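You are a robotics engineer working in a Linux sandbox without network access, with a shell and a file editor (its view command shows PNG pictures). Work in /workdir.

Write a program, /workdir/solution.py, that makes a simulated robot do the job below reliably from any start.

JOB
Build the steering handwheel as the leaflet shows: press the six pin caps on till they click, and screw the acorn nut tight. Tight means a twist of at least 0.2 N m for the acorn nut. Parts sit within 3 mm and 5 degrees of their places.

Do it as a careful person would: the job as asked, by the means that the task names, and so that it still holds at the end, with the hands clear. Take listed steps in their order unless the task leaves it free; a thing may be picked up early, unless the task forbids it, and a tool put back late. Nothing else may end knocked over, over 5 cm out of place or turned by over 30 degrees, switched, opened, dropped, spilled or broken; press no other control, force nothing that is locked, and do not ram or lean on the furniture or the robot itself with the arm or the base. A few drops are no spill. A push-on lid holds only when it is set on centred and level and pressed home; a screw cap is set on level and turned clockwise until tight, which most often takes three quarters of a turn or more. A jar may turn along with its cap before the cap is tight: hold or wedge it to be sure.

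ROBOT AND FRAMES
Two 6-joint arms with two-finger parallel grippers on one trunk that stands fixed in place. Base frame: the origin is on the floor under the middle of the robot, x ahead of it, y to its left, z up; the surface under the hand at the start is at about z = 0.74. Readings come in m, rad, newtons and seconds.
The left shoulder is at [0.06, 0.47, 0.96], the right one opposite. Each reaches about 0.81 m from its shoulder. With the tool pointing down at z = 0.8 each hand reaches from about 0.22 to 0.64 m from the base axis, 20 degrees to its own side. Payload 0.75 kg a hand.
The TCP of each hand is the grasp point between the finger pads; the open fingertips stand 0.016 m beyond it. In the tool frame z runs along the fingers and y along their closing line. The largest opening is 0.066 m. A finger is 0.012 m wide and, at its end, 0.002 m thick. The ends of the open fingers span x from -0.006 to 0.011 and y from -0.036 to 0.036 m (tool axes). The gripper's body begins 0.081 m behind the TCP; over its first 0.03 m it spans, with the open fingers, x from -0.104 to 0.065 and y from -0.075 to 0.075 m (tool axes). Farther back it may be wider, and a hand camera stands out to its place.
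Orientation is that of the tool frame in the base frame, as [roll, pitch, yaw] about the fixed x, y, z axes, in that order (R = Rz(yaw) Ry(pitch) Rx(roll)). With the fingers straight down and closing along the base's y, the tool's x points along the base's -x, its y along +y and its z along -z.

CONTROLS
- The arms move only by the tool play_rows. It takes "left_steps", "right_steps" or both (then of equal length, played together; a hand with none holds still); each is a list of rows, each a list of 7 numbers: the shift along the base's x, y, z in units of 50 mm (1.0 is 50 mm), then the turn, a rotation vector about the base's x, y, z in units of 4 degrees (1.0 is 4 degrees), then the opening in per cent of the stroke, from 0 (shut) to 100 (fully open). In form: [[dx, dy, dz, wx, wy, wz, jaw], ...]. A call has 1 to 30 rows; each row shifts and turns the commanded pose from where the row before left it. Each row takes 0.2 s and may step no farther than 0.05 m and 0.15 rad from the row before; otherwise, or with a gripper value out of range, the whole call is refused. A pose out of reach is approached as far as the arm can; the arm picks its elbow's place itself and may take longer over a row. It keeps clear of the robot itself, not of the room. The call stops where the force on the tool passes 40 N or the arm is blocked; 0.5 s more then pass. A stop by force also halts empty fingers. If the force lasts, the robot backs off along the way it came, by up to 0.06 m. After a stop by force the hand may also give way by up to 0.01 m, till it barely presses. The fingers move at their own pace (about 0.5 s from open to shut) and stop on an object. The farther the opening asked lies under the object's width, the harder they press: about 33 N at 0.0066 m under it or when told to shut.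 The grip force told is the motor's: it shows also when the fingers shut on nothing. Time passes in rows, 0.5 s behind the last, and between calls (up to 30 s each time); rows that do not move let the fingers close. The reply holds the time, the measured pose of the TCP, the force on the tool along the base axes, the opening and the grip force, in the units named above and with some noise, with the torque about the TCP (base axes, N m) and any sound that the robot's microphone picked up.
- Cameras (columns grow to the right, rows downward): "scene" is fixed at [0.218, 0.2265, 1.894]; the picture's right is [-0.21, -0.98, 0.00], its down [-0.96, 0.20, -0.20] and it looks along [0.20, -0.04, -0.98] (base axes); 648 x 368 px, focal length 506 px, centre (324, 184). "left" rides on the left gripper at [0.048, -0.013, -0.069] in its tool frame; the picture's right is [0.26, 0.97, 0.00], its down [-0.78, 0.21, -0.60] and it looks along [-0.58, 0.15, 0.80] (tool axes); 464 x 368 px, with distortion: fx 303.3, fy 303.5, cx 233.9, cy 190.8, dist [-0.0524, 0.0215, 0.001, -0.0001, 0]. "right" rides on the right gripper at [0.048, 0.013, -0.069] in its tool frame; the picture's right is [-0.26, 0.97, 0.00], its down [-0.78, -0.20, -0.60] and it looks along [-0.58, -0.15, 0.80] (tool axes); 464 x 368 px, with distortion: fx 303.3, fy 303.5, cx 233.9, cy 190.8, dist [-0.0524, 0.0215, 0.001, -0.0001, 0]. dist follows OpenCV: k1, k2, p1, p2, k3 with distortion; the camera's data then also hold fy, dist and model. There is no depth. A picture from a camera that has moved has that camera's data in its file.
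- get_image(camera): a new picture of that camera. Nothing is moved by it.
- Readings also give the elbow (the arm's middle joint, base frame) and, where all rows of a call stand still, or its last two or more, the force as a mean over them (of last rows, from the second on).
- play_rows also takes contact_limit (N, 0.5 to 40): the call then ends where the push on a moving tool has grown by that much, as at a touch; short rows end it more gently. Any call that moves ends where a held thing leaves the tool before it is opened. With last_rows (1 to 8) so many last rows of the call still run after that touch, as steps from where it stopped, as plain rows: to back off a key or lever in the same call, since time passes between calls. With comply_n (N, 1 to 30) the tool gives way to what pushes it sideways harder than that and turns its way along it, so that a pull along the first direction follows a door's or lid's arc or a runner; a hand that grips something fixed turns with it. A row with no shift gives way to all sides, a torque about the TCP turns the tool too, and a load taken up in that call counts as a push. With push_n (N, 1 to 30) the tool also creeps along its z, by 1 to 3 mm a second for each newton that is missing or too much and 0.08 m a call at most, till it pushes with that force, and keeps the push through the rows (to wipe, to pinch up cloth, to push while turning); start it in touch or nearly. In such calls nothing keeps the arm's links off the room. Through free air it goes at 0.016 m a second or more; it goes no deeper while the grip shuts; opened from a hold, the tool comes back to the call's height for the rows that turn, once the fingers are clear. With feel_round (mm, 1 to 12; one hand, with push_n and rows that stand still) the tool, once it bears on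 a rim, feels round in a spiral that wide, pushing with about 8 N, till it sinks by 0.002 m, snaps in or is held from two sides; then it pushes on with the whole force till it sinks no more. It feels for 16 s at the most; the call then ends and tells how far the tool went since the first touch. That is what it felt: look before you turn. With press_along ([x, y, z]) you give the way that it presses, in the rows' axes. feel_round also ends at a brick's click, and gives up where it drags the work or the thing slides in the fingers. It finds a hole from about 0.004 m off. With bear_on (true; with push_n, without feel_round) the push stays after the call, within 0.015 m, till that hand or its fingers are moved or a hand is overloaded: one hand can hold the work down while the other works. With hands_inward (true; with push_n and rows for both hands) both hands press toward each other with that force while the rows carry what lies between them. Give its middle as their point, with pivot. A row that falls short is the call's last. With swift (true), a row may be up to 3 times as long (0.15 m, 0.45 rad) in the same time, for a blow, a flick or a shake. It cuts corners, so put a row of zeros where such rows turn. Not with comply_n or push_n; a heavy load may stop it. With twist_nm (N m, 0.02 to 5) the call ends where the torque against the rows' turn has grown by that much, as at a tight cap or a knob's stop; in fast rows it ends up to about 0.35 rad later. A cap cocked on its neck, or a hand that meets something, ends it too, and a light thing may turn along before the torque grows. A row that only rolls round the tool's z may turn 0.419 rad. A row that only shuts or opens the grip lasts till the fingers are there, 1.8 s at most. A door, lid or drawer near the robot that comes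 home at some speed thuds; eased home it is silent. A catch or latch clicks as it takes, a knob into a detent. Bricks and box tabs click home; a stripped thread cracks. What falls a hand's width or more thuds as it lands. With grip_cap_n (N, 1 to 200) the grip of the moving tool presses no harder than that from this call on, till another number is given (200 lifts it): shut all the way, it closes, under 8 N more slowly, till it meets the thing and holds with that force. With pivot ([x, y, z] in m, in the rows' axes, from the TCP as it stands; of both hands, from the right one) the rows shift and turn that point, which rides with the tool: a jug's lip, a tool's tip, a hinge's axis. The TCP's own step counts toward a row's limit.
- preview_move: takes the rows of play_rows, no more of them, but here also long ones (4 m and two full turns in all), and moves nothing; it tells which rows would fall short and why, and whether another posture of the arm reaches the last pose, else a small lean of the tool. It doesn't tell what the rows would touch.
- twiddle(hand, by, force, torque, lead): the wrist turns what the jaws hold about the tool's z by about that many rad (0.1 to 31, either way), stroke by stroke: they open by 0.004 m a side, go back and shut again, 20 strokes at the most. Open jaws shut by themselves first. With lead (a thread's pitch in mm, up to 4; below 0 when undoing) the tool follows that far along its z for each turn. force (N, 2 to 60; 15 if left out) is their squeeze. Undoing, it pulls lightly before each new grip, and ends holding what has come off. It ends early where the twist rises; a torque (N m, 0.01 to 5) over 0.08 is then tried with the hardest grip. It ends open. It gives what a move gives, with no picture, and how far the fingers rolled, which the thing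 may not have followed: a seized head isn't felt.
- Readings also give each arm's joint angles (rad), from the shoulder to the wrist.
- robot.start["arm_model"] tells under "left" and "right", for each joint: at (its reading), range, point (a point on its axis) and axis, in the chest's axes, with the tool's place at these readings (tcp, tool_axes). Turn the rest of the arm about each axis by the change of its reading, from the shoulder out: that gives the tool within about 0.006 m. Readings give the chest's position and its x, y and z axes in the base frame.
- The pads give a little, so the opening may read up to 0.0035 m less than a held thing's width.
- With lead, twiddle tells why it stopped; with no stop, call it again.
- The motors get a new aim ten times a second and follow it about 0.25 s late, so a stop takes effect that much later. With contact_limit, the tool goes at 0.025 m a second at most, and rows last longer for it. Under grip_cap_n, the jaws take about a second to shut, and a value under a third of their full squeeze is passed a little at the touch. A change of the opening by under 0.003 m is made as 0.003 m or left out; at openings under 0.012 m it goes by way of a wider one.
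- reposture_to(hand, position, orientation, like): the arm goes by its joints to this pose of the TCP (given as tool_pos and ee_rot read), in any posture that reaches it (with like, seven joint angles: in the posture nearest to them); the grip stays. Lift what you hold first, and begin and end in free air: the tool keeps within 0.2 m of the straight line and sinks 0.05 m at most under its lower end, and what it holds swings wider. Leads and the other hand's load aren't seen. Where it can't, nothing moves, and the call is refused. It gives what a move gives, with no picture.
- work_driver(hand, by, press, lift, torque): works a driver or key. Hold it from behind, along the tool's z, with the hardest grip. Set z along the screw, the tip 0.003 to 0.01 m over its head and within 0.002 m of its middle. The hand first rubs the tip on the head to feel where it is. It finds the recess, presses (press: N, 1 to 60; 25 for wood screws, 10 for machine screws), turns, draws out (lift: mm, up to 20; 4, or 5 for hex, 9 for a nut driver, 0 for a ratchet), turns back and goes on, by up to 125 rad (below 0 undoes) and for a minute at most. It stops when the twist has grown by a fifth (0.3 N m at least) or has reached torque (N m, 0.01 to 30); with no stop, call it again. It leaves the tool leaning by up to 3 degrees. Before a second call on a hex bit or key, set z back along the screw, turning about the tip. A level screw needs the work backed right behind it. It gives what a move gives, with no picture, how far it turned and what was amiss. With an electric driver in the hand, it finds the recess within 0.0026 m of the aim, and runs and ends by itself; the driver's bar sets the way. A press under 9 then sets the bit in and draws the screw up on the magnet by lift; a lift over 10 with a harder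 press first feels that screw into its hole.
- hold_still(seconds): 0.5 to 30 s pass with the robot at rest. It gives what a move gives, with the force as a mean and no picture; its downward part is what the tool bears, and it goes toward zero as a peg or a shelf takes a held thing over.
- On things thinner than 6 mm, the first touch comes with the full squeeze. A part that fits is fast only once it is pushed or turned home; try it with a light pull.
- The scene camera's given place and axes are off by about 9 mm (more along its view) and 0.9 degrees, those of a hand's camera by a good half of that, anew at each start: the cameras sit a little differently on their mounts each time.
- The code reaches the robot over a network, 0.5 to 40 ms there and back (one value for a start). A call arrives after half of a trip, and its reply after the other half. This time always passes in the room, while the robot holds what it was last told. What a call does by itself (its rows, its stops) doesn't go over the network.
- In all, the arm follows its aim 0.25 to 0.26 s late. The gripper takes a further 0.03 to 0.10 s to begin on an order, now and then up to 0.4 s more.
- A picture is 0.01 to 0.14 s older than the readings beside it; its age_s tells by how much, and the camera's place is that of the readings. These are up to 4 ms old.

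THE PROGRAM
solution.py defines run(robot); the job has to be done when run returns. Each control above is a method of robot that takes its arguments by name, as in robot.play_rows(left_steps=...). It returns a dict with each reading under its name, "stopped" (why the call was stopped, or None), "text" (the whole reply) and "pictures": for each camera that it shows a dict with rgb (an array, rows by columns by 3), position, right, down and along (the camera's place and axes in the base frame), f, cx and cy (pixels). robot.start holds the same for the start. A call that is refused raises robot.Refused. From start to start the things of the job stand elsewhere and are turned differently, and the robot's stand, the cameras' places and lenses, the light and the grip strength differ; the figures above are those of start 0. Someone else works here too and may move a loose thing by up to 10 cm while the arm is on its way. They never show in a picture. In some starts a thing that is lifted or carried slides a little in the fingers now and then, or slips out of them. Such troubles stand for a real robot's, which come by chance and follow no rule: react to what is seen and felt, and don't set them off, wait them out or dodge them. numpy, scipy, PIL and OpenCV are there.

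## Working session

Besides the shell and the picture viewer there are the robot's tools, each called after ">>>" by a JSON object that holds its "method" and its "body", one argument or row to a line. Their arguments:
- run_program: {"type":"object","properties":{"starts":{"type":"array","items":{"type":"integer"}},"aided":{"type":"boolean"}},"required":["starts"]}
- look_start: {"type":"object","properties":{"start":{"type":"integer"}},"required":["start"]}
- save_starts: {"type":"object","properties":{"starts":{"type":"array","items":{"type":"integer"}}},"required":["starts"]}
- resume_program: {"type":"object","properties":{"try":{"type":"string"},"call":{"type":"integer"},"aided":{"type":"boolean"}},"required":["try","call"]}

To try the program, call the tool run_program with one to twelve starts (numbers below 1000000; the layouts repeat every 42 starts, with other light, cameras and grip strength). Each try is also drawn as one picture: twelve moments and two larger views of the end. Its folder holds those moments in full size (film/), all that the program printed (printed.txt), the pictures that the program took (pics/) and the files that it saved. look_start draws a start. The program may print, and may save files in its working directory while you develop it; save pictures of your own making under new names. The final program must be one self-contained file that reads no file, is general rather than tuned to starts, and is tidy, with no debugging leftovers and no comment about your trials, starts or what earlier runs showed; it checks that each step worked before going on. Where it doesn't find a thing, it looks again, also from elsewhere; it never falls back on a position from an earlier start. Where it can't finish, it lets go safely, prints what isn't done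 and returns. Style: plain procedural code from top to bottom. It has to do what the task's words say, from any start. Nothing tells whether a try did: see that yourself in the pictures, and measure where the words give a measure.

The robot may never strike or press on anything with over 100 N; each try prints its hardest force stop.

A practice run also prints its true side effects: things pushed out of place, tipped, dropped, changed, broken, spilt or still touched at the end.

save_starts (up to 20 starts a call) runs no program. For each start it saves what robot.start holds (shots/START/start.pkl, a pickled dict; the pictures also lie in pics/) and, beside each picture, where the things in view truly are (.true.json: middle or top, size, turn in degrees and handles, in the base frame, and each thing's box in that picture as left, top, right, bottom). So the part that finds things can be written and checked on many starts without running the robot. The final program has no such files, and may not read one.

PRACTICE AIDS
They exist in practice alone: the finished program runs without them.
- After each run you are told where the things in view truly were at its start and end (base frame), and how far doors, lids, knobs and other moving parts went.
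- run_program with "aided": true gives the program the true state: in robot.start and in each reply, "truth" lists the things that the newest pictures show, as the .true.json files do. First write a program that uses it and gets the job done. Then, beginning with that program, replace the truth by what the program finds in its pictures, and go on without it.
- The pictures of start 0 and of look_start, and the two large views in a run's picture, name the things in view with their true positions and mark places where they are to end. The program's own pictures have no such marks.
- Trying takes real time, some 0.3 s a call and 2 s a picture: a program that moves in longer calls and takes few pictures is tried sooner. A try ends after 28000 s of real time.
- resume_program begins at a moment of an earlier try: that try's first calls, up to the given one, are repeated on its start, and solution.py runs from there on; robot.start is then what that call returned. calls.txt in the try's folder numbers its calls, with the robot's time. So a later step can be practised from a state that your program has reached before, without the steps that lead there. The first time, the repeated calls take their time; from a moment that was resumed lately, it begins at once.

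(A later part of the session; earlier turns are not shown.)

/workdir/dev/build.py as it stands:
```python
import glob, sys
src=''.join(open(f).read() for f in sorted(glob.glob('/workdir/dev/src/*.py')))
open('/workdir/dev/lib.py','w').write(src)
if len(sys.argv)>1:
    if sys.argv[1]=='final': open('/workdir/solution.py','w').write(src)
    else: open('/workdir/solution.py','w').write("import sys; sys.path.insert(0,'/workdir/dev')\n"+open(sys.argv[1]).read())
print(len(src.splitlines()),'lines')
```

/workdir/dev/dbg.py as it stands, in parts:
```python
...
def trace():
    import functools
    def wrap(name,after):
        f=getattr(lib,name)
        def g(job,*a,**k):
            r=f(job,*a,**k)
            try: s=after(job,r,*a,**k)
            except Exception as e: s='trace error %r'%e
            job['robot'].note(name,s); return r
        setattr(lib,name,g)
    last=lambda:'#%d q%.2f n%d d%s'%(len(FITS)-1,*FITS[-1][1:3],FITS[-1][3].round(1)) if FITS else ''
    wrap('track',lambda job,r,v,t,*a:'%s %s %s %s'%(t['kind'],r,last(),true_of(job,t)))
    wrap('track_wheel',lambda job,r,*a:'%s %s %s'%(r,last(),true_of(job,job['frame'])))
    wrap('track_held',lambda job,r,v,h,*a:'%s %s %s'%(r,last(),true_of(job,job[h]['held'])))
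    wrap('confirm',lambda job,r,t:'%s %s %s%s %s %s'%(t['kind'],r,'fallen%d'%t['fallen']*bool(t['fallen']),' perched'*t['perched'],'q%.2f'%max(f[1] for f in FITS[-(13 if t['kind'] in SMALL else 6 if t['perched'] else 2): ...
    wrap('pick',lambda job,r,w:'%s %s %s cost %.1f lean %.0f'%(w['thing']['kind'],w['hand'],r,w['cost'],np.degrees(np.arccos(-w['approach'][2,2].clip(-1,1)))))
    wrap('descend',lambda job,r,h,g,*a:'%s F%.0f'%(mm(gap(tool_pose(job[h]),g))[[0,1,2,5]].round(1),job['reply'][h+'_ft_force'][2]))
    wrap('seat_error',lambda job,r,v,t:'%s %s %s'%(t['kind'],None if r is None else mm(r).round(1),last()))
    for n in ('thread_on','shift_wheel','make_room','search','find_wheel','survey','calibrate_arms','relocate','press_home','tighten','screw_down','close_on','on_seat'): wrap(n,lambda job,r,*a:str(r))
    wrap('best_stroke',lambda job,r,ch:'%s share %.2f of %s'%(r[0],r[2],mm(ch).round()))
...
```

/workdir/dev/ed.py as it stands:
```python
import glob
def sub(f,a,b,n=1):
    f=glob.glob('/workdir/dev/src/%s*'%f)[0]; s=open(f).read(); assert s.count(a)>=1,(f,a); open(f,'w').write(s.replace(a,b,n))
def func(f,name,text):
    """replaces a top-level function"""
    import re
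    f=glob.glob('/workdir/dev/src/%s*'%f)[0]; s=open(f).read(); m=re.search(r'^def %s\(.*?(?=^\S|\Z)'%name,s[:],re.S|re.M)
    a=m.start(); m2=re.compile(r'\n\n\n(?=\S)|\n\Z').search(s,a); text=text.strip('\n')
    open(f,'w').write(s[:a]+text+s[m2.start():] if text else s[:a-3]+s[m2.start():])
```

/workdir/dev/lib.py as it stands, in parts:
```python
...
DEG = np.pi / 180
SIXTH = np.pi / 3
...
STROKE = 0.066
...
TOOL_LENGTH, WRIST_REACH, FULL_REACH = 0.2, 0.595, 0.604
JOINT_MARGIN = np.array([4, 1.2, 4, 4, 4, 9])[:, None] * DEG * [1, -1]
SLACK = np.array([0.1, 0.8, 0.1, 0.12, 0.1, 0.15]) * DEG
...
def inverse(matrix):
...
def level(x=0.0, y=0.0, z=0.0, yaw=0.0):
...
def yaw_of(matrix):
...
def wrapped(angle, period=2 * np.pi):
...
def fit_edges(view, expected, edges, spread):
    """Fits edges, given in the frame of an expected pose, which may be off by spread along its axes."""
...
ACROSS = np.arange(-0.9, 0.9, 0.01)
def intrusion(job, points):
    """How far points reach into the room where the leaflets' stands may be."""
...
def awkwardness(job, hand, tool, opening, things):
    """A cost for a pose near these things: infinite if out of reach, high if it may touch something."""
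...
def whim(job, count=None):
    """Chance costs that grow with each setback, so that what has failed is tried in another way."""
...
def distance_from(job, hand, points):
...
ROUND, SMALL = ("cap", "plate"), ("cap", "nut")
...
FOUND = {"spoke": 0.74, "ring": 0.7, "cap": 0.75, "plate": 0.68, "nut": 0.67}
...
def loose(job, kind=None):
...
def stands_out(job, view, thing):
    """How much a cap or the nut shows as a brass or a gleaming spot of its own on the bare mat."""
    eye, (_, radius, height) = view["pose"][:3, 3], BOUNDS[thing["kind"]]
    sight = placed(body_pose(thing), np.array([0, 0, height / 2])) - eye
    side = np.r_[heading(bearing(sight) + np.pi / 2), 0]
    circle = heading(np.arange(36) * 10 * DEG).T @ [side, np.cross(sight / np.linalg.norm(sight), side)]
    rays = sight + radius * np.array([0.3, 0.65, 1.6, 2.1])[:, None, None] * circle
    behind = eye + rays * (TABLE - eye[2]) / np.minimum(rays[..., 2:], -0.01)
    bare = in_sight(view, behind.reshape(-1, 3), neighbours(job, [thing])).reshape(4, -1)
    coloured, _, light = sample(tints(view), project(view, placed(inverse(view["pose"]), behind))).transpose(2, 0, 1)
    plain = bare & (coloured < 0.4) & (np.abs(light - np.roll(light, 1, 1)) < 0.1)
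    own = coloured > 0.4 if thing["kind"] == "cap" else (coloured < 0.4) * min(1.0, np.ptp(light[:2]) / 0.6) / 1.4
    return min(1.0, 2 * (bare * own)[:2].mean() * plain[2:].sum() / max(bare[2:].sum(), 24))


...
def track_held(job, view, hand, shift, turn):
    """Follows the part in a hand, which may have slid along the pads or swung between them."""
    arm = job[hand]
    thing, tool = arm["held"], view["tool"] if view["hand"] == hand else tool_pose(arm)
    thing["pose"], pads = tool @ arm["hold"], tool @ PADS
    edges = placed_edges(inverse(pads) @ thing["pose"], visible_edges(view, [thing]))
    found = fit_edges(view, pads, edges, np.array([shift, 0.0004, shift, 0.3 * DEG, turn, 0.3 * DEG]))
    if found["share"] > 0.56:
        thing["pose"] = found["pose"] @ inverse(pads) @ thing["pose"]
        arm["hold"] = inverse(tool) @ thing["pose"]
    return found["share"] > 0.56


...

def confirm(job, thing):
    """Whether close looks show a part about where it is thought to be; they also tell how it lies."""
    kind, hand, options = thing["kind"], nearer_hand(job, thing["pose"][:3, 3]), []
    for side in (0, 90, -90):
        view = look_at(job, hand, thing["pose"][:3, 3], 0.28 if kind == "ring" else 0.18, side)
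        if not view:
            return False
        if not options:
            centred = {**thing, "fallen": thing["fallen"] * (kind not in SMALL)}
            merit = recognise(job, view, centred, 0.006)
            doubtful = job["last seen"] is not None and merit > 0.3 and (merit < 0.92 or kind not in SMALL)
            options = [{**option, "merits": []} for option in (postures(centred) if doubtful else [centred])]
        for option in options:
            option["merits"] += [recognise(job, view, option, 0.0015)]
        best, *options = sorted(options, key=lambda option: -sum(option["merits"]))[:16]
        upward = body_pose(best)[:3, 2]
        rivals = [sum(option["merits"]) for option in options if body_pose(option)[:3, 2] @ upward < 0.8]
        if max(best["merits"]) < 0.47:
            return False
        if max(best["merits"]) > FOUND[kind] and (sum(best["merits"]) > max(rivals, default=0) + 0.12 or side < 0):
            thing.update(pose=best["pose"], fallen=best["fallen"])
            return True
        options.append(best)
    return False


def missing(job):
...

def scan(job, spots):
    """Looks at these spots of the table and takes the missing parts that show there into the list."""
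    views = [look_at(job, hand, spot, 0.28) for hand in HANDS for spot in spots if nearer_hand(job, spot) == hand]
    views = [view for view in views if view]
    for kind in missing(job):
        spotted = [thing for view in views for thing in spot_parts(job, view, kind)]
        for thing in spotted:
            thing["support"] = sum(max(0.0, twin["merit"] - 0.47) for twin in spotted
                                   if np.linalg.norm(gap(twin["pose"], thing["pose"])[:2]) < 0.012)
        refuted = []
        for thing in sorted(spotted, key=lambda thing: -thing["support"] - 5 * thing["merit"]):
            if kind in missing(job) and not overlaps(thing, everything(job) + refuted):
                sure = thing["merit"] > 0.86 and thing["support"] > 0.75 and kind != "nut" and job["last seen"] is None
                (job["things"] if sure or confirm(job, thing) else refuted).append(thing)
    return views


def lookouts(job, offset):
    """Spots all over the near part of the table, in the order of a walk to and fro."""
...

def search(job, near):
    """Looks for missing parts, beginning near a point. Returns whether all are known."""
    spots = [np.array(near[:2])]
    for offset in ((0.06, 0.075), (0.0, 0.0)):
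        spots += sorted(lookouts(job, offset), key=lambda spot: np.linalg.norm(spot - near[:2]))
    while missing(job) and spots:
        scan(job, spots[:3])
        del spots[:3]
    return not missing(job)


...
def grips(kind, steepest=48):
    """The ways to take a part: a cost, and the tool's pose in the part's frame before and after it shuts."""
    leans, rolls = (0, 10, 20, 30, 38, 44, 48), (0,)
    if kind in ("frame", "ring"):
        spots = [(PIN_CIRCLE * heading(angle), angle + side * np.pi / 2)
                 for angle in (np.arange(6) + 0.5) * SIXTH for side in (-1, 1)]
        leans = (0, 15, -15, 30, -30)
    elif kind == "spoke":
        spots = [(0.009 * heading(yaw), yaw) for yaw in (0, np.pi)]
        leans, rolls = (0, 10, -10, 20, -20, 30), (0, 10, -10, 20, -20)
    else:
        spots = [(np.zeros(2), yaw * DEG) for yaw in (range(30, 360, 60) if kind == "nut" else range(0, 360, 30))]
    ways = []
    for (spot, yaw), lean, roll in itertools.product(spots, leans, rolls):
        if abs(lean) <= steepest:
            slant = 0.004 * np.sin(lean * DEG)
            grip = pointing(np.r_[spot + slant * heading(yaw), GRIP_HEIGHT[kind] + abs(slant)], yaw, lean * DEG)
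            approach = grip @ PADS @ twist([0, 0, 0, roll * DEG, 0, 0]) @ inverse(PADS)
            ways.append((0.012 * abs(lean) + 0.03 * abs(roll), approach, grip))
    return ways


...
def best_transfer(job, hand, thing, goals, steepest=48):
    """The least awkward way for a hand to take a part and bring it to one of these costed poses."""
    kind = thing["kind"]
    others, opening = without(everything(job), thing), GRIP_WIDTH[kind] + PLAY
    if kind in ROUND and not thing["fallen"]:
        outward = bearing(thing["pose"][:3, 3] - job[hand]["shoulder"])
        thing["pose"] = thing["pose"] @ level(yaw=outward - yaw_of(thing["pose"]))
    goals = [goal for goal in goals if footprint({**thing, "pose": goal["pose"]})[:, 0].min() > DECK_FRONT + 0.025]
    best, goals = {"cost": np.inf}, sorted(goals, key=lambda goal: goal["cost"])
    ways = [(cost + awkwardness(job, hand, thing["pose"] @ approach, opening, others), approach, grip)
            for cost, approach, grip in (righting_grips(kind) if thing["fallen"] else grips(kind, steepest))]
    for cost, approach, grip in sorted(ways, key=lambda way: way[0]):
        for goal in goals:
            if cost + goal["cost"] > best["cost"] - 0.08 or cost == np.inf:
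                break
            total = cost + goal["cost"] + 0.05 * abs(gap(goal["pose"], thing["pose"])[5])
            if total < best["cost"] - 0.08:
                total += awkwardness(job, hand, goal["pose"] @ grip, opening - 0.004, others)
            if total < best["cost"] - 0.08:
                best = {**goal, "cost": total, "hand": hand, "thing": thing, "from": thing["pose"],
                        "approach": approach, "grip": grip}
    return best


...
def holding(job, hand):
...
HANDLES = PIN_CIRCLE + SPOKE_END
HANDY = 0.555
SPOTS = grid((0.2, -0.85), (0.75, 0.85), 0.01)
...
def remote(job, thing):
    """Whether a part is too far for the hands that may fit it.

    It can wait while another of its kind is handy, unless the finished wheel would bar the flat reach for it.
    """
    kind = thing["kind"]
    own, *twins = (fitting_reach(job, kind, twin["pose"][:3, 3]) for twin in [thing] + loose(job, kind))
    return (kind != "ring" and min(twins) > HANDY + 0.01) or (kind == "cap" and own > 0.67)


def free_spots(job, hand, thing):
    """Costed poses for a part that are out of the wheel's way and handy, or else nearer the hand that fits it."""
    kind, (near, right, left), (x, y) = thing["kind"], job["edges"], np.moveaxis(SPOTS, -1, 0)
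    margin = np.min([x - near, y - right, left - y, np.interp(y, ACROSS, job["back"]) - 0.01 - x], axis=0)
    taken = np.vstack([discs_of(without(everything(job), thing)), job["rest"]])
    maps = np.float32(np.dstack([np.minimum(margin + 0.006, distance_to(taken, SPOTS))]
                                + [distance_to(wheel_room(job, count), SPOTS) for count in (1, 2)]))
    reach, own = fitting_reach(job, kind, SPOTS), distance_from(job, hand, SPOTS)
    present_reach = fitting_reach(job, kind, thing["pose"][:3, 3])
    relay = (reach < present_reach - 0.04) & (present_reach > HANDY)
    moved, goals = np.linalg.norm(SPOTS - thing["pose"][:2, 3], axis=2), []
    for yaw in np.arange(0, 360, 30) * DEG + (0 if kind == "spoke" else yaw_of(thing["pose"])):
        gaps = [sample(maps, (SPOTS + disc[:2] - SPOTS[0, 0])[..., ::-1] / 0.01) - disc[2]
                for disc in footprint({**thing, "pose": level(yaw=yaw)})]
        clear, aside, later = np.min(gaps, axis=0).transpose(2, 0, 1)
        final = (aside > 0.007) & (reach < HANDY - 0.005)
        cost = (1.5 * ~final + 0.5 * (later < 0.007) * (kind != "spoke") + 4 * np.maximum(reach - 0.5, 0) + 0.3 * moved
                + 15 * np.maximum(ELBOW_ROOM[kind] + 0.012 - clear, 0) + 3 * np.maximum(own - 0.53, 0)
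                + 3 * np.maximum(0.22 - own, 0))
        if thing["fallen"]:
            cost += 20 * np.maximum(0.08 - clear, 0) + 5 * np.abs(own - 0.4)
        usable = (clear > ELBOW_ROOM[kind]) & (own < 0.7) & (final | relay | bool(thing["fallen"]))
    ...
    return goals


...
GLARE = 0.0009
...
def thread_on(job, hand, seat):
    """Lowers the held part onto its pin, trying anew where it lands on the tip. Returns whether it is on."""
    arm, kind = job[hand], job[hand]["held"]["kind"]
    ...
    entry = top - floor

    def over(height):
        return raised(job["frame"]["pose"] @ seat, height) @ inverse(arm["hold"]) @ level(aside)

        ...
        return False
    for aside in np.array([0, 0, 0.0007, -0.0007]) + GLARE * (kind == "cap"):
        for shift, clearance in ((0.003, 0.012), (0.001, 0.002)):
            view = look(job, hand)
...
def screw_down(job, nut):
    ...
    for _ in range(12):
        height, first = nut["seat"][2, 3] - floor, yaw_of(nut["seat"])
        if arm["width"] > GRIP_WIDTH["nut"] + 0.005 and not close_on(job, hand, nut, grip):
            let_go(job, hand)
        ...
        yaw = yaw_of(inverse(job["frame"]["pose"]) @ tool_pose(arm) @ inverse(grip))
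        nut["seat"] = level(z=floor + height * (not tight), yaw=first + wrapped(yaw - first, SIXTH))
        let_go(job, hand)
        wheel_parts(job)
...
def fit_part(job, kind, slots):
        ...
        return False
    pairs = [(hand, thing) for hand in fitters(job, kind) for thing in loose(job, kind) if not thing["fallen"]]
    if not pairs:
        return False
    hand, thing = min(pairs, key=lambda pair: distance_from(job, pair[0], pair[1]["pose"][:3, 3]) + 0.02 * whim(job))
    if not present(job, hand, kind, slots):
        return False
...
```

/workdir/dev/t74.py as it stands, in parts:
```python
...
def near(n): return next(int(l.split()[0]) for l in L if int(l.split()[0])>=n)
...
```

```bash
cd /workdir/dev && python - <<'E'
from ed import *
# roll margin, finer grips for round parts
sub('00','np.array([4, 1.2, 4, 4, 4, 9])','np.array([4, 1.2, 4, 4, 4, 6])')
sub('70','range(30, 360, 60) if kind == "nut" else range(0, 360, 30))]','range(30, 360, 60) if kind == "nut" else range(0, 360, 15))]')
sub('70','thing["pose"] @ level(yaw=outward - yaw_of(thing["pose"]))','thing["pose"] @ level(yaw=outward - yaw_of(thing["pose"]) + whim(job))')
# parts too near the shoulder are moved early, and chosen last
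sub('75','HANDY = 0.555','# The span of distances from a shoulder in which the hand works upright.\nCLOSE, HANDY = 0.19, 0.555')
sub('75','''    """Whether a part is too far for the hands that may fit it.

    It can wait while another of its kind is handy, unless the finished wheel would bar the flat reach for it.
    """''','''    """Whether a part is too near or too far for the hands that may fit it.

    A far one can wait while another of its kind is handy, unless the finished wheel would bar the reach for it.
    """''')
sub('75','''    return (kind != "ring" and min(twins) > HANDY + 0.01) or (kind == "cap" and own > 0.67)''','''    return kind != "ring" and (min(twins) > HANDY + 0.01 or own < CLOSE or (kind == "cap" and own > 0.67))''')
sub('75','final = (aside > 0.007) & (reach < HANDY - 0.005)','final = (aside > 0.007) & (reach < HANDY - 0.005) & (reach > CLOSE + 0.02)')
sub('75','''    margin = np.min([x - near, y - right, left - y, np.interp(y, ACROSS, job["back"]) - 0.01 - x], axis=0)
''','''    brink = np.min([x - near, y - right, left - y], axis=0)
    margin = np.minimum(brink, np.interp(y, ACROSS, job["back"]) - 0.01 - x)
''')
sub('75','''                + 3 * np.maximum(0.22 - own, 0))''','''                + 3 * np.maximum(0.22 - own, 0) + 4 * np.maximum(0.1 - brink, 0) * (kind in SMALL))''')
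sub('80','''    pairs = [(hand, thing) for hand in fitters(job, kind) for thing in loose(job, kind) if not thing["fallen"]]
    if not pairs:
        return False
    hand, thing = min(pairs, key=lambda pair: distance_from(job, pair[0], pair[1]["pose"][:3, 3]) + 0.02 * whim(job))
''','''    pairs = [(distance_from(job, hand, thing["pose"][:3, 3]), hand, thing)
             for hand in fitters(job, kind) for thing in loose(job, kind) if not thing["fallen"]]
    if not pairs:
        return False
    _, hand, thing = min(pairs, key=lambda pair: pair[0] + 0.04 * whim(job) + (not CLOSE < pair[0] < HANDY + 0.01))
''')
# a hidden held part
sub('57','''    """Follows the part in a hand, which may have slid along the pads or swung between them."""''','''    """Follows the part in a hand, which may have slid or swung between the pads. Returns whether it sits there."""''')
sub('57','''    found = fit_edges(view, pads, edges, np.array([shift, 0.0004''','''    if len(edges) < 16:
        return holding(job, hand)
    found = fit_edges(view, pads, edges, np.array([shift, 0.0004''')
# the nut at the table's edge
sub('57','''    """How much a cap or the nut shows as a brass or a gleaming spot of its own on the bare mat."""''','''    """How much a cap or the nut shows as a brass or a gleaming spot of its own on a plain ground."""''')
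sub('57','''    plain = bare & (coloured < 0.4) & (np.abs(light - np.roll(light, 1, 1)) < 0.1)''','''    plain = bare & ((coloured < 0.4) | (thing["kind"] == "nut")) & (np.abs(light - np.roll(light, 1, 1)) < 0.1)''')
# a last, lenient pass of the search
sub('60','def confirm(job, thing):','def confirm(job, thing, lenience=0.0):')
sub('60','''        if max(best["merits"]) > FOUND[kind] and (sum(best["merits"]) > max(rivals, default=0) + 0.12 or side < 0):''','''        enough = FOUND[kind] - lenience * (intrusion(job, best["pose"][None, :3, 3]) == 0)
        if max(best["merits"]) > enough and (sum(best["merits"]) > max(rivals, default=0) + 0.12 or side < 0):''')
sub('60','def scan(job, spots):','def scan(job, spots, lenience=0.0):')
sub('60','if sure or confirm(job, thing) else refuted','if sure or confirm(job, thing, lenience) else refuted')
func('60','search','''
def search(job, near):
    """Looks for missing parts, first near a point and at last with less strictness. Returns whether all are known."""
    for offset, lenience in (((0.06, 0.075), 0.0), ((0.0, 0.0), 0.0), ((0.03, 0.04), 0.12)):
        spots = [np.array(near[:2])] + sorted(lookouts(job, offset), key=lambda spot: np.linalg.norm(spot - near[:2]))
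        while missing(job) and spots:
            scan(job, spots[:3], lenience)
            del spots[:3]
    return not missing(job)
''')
# nudges
sub('80','''    """Lowers the held part onto its pin, trying anew where it lands on the tip. Returns whether it is on."""''','''    """Lowers the held part onto its pin, and a little aside where it catches. Returns whether it is on."""''')
sub('80','inverse(arm["hold"]) @ level(aside)','inverse(arm["hold"]) @ aside')
sub('80','''    for aside in np.array([0, 0, 0.0007, -0.0007]) + GLARE * (kind == "cap"):
''','''    for nudge in (0, 0, 1, -1, 2, -2):
        aside = level(yaw=0.6 * DEG * nudge) if kind == "spoke" else level(0.0007 * nudge + GLARE * (kind == "cap"))
''')
# the nut's fresh grips
sub('80','''        height, first = nut["seat"][2, 3] - floor, yaw_of(nut["seat"])
''','''        height = nut["seat"][2, 3] - floor
''')
sub('80','''        nut["seat"] = level(z=floor + height * (not tight), yaw=first + wrapped(yaw - first, SIXTH))
''','''        nut["seat"] = min((level(z=floor + height * (not tight), yaw=yaw + k * SIXTH) for k in range(6)),
                          key=lambda seat: awkwardness(job, hand, job["frame"]["pose"] @ seat @ grip, STROKE, []))
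''')
E
sed -i "s/wrap('confirm',lambda job,r,t:/wrap('confirm',lambda job,r,t,*a:/" dbg.py; python build.py; python lint.py; cat src/56_dropped.py
```

```text
2139 lines


# ---------------------------------------------------------------- parts that have dropped onto others

# The range of each part's hue, in degrees. The nut has none.
HUES = {"ring": (0, 41), "spoke": (41, 63), "plate": (63, 110), "cap": (63, 110), "nut": None}
BENCH = grid((0.1, -0.9), (0.8, 0.9), 0.004)


def plan_of(kind):
    """Points that cover a part seen from above, and points closely round it."""
    cells = grid((-0.14, -0.14), (0.14, 0.14), 0.001)
    points = np.dstack([cells, np.full(cells.shape[:2], 0.003 if kind == "plate" else BOUNDS[kind][2] / 2)])
    solid = np.uint8(within([{"kind": kind, "pose": np.eye(4)}], points))
    depth, away = (cv2.distanceTransform(mask, cv2.DIST_L2, 3) for mask in (solid, 1 - solid))
    chance = np.random.default_rng(0)
    masks = depth > (7 if kind == "ring" else 2), np.abs(away - 8) < 1
    return [chance.permutation(points[mask])[:150 if kind == "ring" else 60] for mask in masks]


PLANS = {kind: plan_of(kind) for kind in HUES}


def terrain(job):
    """How high the known things stand over each cell of the bench."""
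    heights = REST_HEIGHT * (distance_to(job["rest"], BENCH) < -0.01)
    levels = np.arange(0.0005, 0.07, 0.001)
    for thing in everything(job):
        near = distance_to(footprint(thing), BENCH) < 0.002
        columns = np.pad(BENCH[near], ((0, 0), (0, 1)))[:, None] + (TABLE + levels[:, None]) * [0, 0, 1]
        heights[near] = np.maximum(heights[near], (within([thing], columns) * levels).max(1))
    return np.float32(heights)


def settled(heights, kind, spots):
    """The poses in which a part comes to rest when it is lowered at these x, y and yaw."""
    points, turns = PLANS[kind][0], Rotation.from_euler("z", spots[:, 2:]).as_matrix()
    cells = ((points @ turns.transpose(0, 2, 1))[..., :2] + spots[:, None, :2] - BENCH[0, 0]) / 0.004
    under, can_tilt = sample(heights, cells[..., ::-1], cv2.INTER_NEAREST), np.array(BOUNDS[kind][:2]) > 0.02
    slopes = np.unique(grid((-0.48, -0.48), (0.5, 0.5), 0.08).reshape(-1, 2) * can_tilt, axis=0)
    lifts = (under[:, None] - np.float32(slopes @ points[:, :2].T)).max(2)
    best = (lifts + 0.003 * np.abs(slopes).sum(1)).argmin(1)
    tilts = Rotation.from_rotvec(np.arctan(slopes[best]) @ [[0, -1, 0], [1, 0, 0]]).as_matrix()
    poses = np.tile(np.eye(4), (len(spots), 1, 1))
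    poses[:, :3, :3], poses[:, :3, 3] = turns @ tilts, np.c_[spots[:, :2], TABLE + lifts[np.arange(len(best)), best]]
    return poses


def colour_of(job, view, kind):
    """How much each pixel has the colour of a kind of part, and how much of that no known thing accounts for."""
    coloured, known = tints(view)[..., 0], np.zeros(view["open"].shape, np.uint8)
    like = coloured * (view["hue"] > HUES[kind][0]) * (view["hue"] < HUES[kind][1]) if HUES[kind] else 1 - coloured
    rim_and_hub = [{"kind": twin, "pose": raised(job["frame"]["pose"], 0.016)} for twin in ("ring", "plate")]
    for thing in job["things"] + rim_and_hub:
        if HUES[thing["kind"]] == HUES[kind]:
            points = placed(inverse(view["pose"]) @ body_pose(thing), PLANS[thing["kind"]][0])
            for pixel, depth in zip(np.clip(project(view, points), -999, 9999), np.maximum(points[:, 2], 0.05)):
                cv2.circle(known, pixel.astype(int).tolist(), int(0.01 * view["lens"][0, 0] / depth), 1, -1)
    return np.float32(np.dstack([like, like * (1 - known), np.ones_like(like)]) * view["open"][..., None])


def colour_match(view, colour, kind, poses):
    """How well a part at each of these poses would account for the patches of its colour."""
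    seen = inverse(view["pose"]) @ poses
    inner, outer = (sample(colour, project(view, points @ seen[:, :3, :3].transpose(0, 2, 1) + seen[:, None, :3, 3]))
                    .mean(1).T for points in PLANS[kind])
    return (inner[0] + inner[1] - 1.4 * outer[1]) / 2 / np.maximum(inner[2], 0.75)


def perches(job, view, kind):
    """The likeliest poses of a part that lies on other things."""
    colour, heights, chance, count = colour_of(job, view, kind), terrain(job), job["chance"], 3000
    rows, columns = np.nonzero(colour[..., 1] > 0.5)
    if not len(rows):
        return []
    chosen, eye = chance.integers(len(rows), size=count), view["pose"][:3, 3]
    rays = np.c_[columns[chosen], rows[chosen], np.ones(count)] @ np.linalg.inv(view["lens"]).T @ view["pose"][:3, :3].T
    drops, yaws = TABLE + chance.uniform(0, 0.05, (count, 1)) - eye[2], chance.uniform(-np.pi, np.pi, count)
    own = Rotation.from_euler("z", yaws[:, None]).apply(chance.choice(PLANS[kind][0], count))
    spots = np.c_[(eye + rays * drops / np.minimum(rays[:, 2:], -0.3) - own)[:, :2], yaws]
    for scale in (1.0, 0.4, 0.0):
        poses = settled(heights, kind, spots)
        in_wheel = distance_to(footprint(job["frame"]), spots) < 0
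        off_the_mat = (poses[:, 2, 3] > TABLE + 0.002) | (kind == "ring") | (in_wheel & (kind == "cap"))
        score, best = colour_match(view, colour, kind, poses) * off_the_mat, []
        while len(best) < 2 + 20 * scale and score.max() > 0.6 - 0.3 * scale:
            best.append(score.argmax())
            score[np.linalg.norm((spots - spots[best[-1]]) * [1, 1, 0.05 * (kind == "spoke")], axis=1) < 0.012] = 0
        if not best:
            return []
        spots = np.resize(spots[best], (1000, 3)) + scale * chance.normal(size=(1000, 3)) * [0.006, 0.006, 4 * DEG]
    end_for_end = [level(SPOKE_FOOT[0] + SPOKE_END, yaw=np.pi)] * (kind == "spoke")
    return [found @ flip for found in poses[best] for flip in [np.eye(4)] + end_for_end]
```

```bash
cd /workdir; ls; ls dev; cat solution.py | head -50; cat dev/dry.sh; wc -l dev/src/*.py
```

```text
__pycache__
dev
mont.py
pics
runs
shots
solution.py
start0
sv
tmp
truthlib.py
__pycache__
build.py
dbg.py
drops.py
dry.sh
ed.py
ex.py
full.py
lib.py
lint.py
old
p1.py
p10.py
p11.py
p12.py
p13.py
p14.py
p15.py
p16.py
p17.py
p18.py
p2.py
p3.py
p4.py
p5.py
p6.py
p7.py
p8.py
p9.py
plt.py
show.py
src
t1.py
t10.py
t11.py
t12.py
t13.py
t14.py
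t15.py
t16.py
t17.py
t18.py
t19.py
t2.py
t20.py
t21.py
t22.py
t23.py
t24.py
t25.py
t26.py
t27.py
t28.py
t29.py
t3.py
t30.py
t31.py
t32.py
t33.py
t34.py
t4.py
t40.py
t41.py
t42.py
t43.py
t5.py
t50.py
t51.py
t52.py
t53.py
t54.py
t55.py
t56.py
t57.py
t58.py
t59.py
t6.py
t60.py
t61.py
t62.py
t63.py
t64.py
t65.py
t66.py
t67.py
t68.py
t7.py
t70.py
t71.py
t72.py
t73.py
t74.py
t75.py
t8.py
t80.py
t81.py
t82.py
t83.py
t84.py
t85.py
t86.py
t9.py
views.py
import sys; sys.path.insert(0,'/workdir/dev')
from dbg import *
import traceback
def run(robot):
    import shutil; shutil.copy(lib.__file__,'lib_used.py'); robot=Logged(robot); spy(); trace(); f=lib.fit_part; p=lib.prepare; g=lib.fasten; box={}
    def fit_part(job,kind,slots):
        save(job,'job_%d.pkl'%robot.n); robot.note('MARK',robot.n,kind,list(slots)); r=f(job,kind,slots); robot.note('fit_part',kind,r); box['s']=box.get('s','')+(kind[0] if r else kind[0].upper()+'!'); return r
    def fasten(job,thing):
        r=g(job,thing); robot.note('fasten',thing['kind'],r); box['s']=box.get('s','')+('+' if r else '-!'); return r
    def prepare(job): box['job']=job; return p(job)
    se=lib.search
    def search(job,near):
        r=se(job,near); box['lost']=box.get('lost',0)+(not r)
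        if box['lost']>1 or robot.n>1750: raise RuntimeError('given up')
        return r
    lib.search=search; lib.fit_part=fit_part; lib.prepare=prepare; lib.fasten=fasten
    try: lib.run(robot)
    except Exception: print(traceback.format_exc()[-600:])
    print(box.get('s')); save(box['job'],'job_end.pkl')
    if robot.truth: pickle.dump(robot.get_image(camera='scene')['truth'],open('end.pkl','wb'))
export OMP_NUM_THREADS=1 OPENBLAS_NUM_THREADS=1; cd /workdir/dev; python build.py
A=("$@"); n=$(( (${#A[@]}+1)/2 ))
(python t32.py ${A[@]:0:$n} > /tmp/a.txt 2>&1 &  python t32.py ${A[@]:$n} > /tmp/b.txt 2>&1; wait); cat /tmp/a.txt /tmp/b.txt | sed 's/ ~[rl]/~/g; s/ R\([a-z]\)/ \1/g; s/ L\([a-z]\)/ \U\1/g' | cut -c1-170
    44 dev/src/00_head.py
    82 dev/src/10_geometry.py
   244 dev/src/20_arm.py
   225 dev/src/30_shapes.py
   186 dev/src/40_vision.py
    85 dev/src/50_colour.py
    87 dev/src/52_room.py
   148 dev/src/55_calibration.py
    93 dev/src/56_dropped.py
   159 dev/src/57_tracking.py
   167 dev/src/60_survey.py
   154 dev/src/70_handling.py
   176 dev/src/75_wheel.py
   227 dev/src/80_fitting.py
    62 dev/src/90_run.py
  2139 total
```

```bash
cd /workdir/dev; time bash dry.sh 35 31 34 20 23 2>&1 | tail -30; python build.py full.py; python lint.py; nproc
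```

```text
2139 lines
35 OK D60/50 D61/49 13s s p C C C20 N n |~~ s~15~ s s s~ s s10 | R C C~ C10 C~15 C C10 C p n
31 OK D70/43 D62/50 14s s p C n |~ s s~ s s s~ s | C C C~ R C C~ C C~ C p n
34 OK D57/57 D62/52 14s s C C n20 |~ s~ s~ s s~ s s20~ s | p~ R C C~ C C~ C C p n
20 OK D68/43 D62/49 14s p C c n10 |~ c44 s s~ s s s~ s10 |~ R c C~ C c C C38~ C p n
23 OK D63/50 D62/50 15s p C C N n |~ s~ s s s~ s s10 |~ R C~ C C~ C C~ C p n
2139 lines
2
real	0m41.558s
user	1m8.997s
sys	0m0.584s
```

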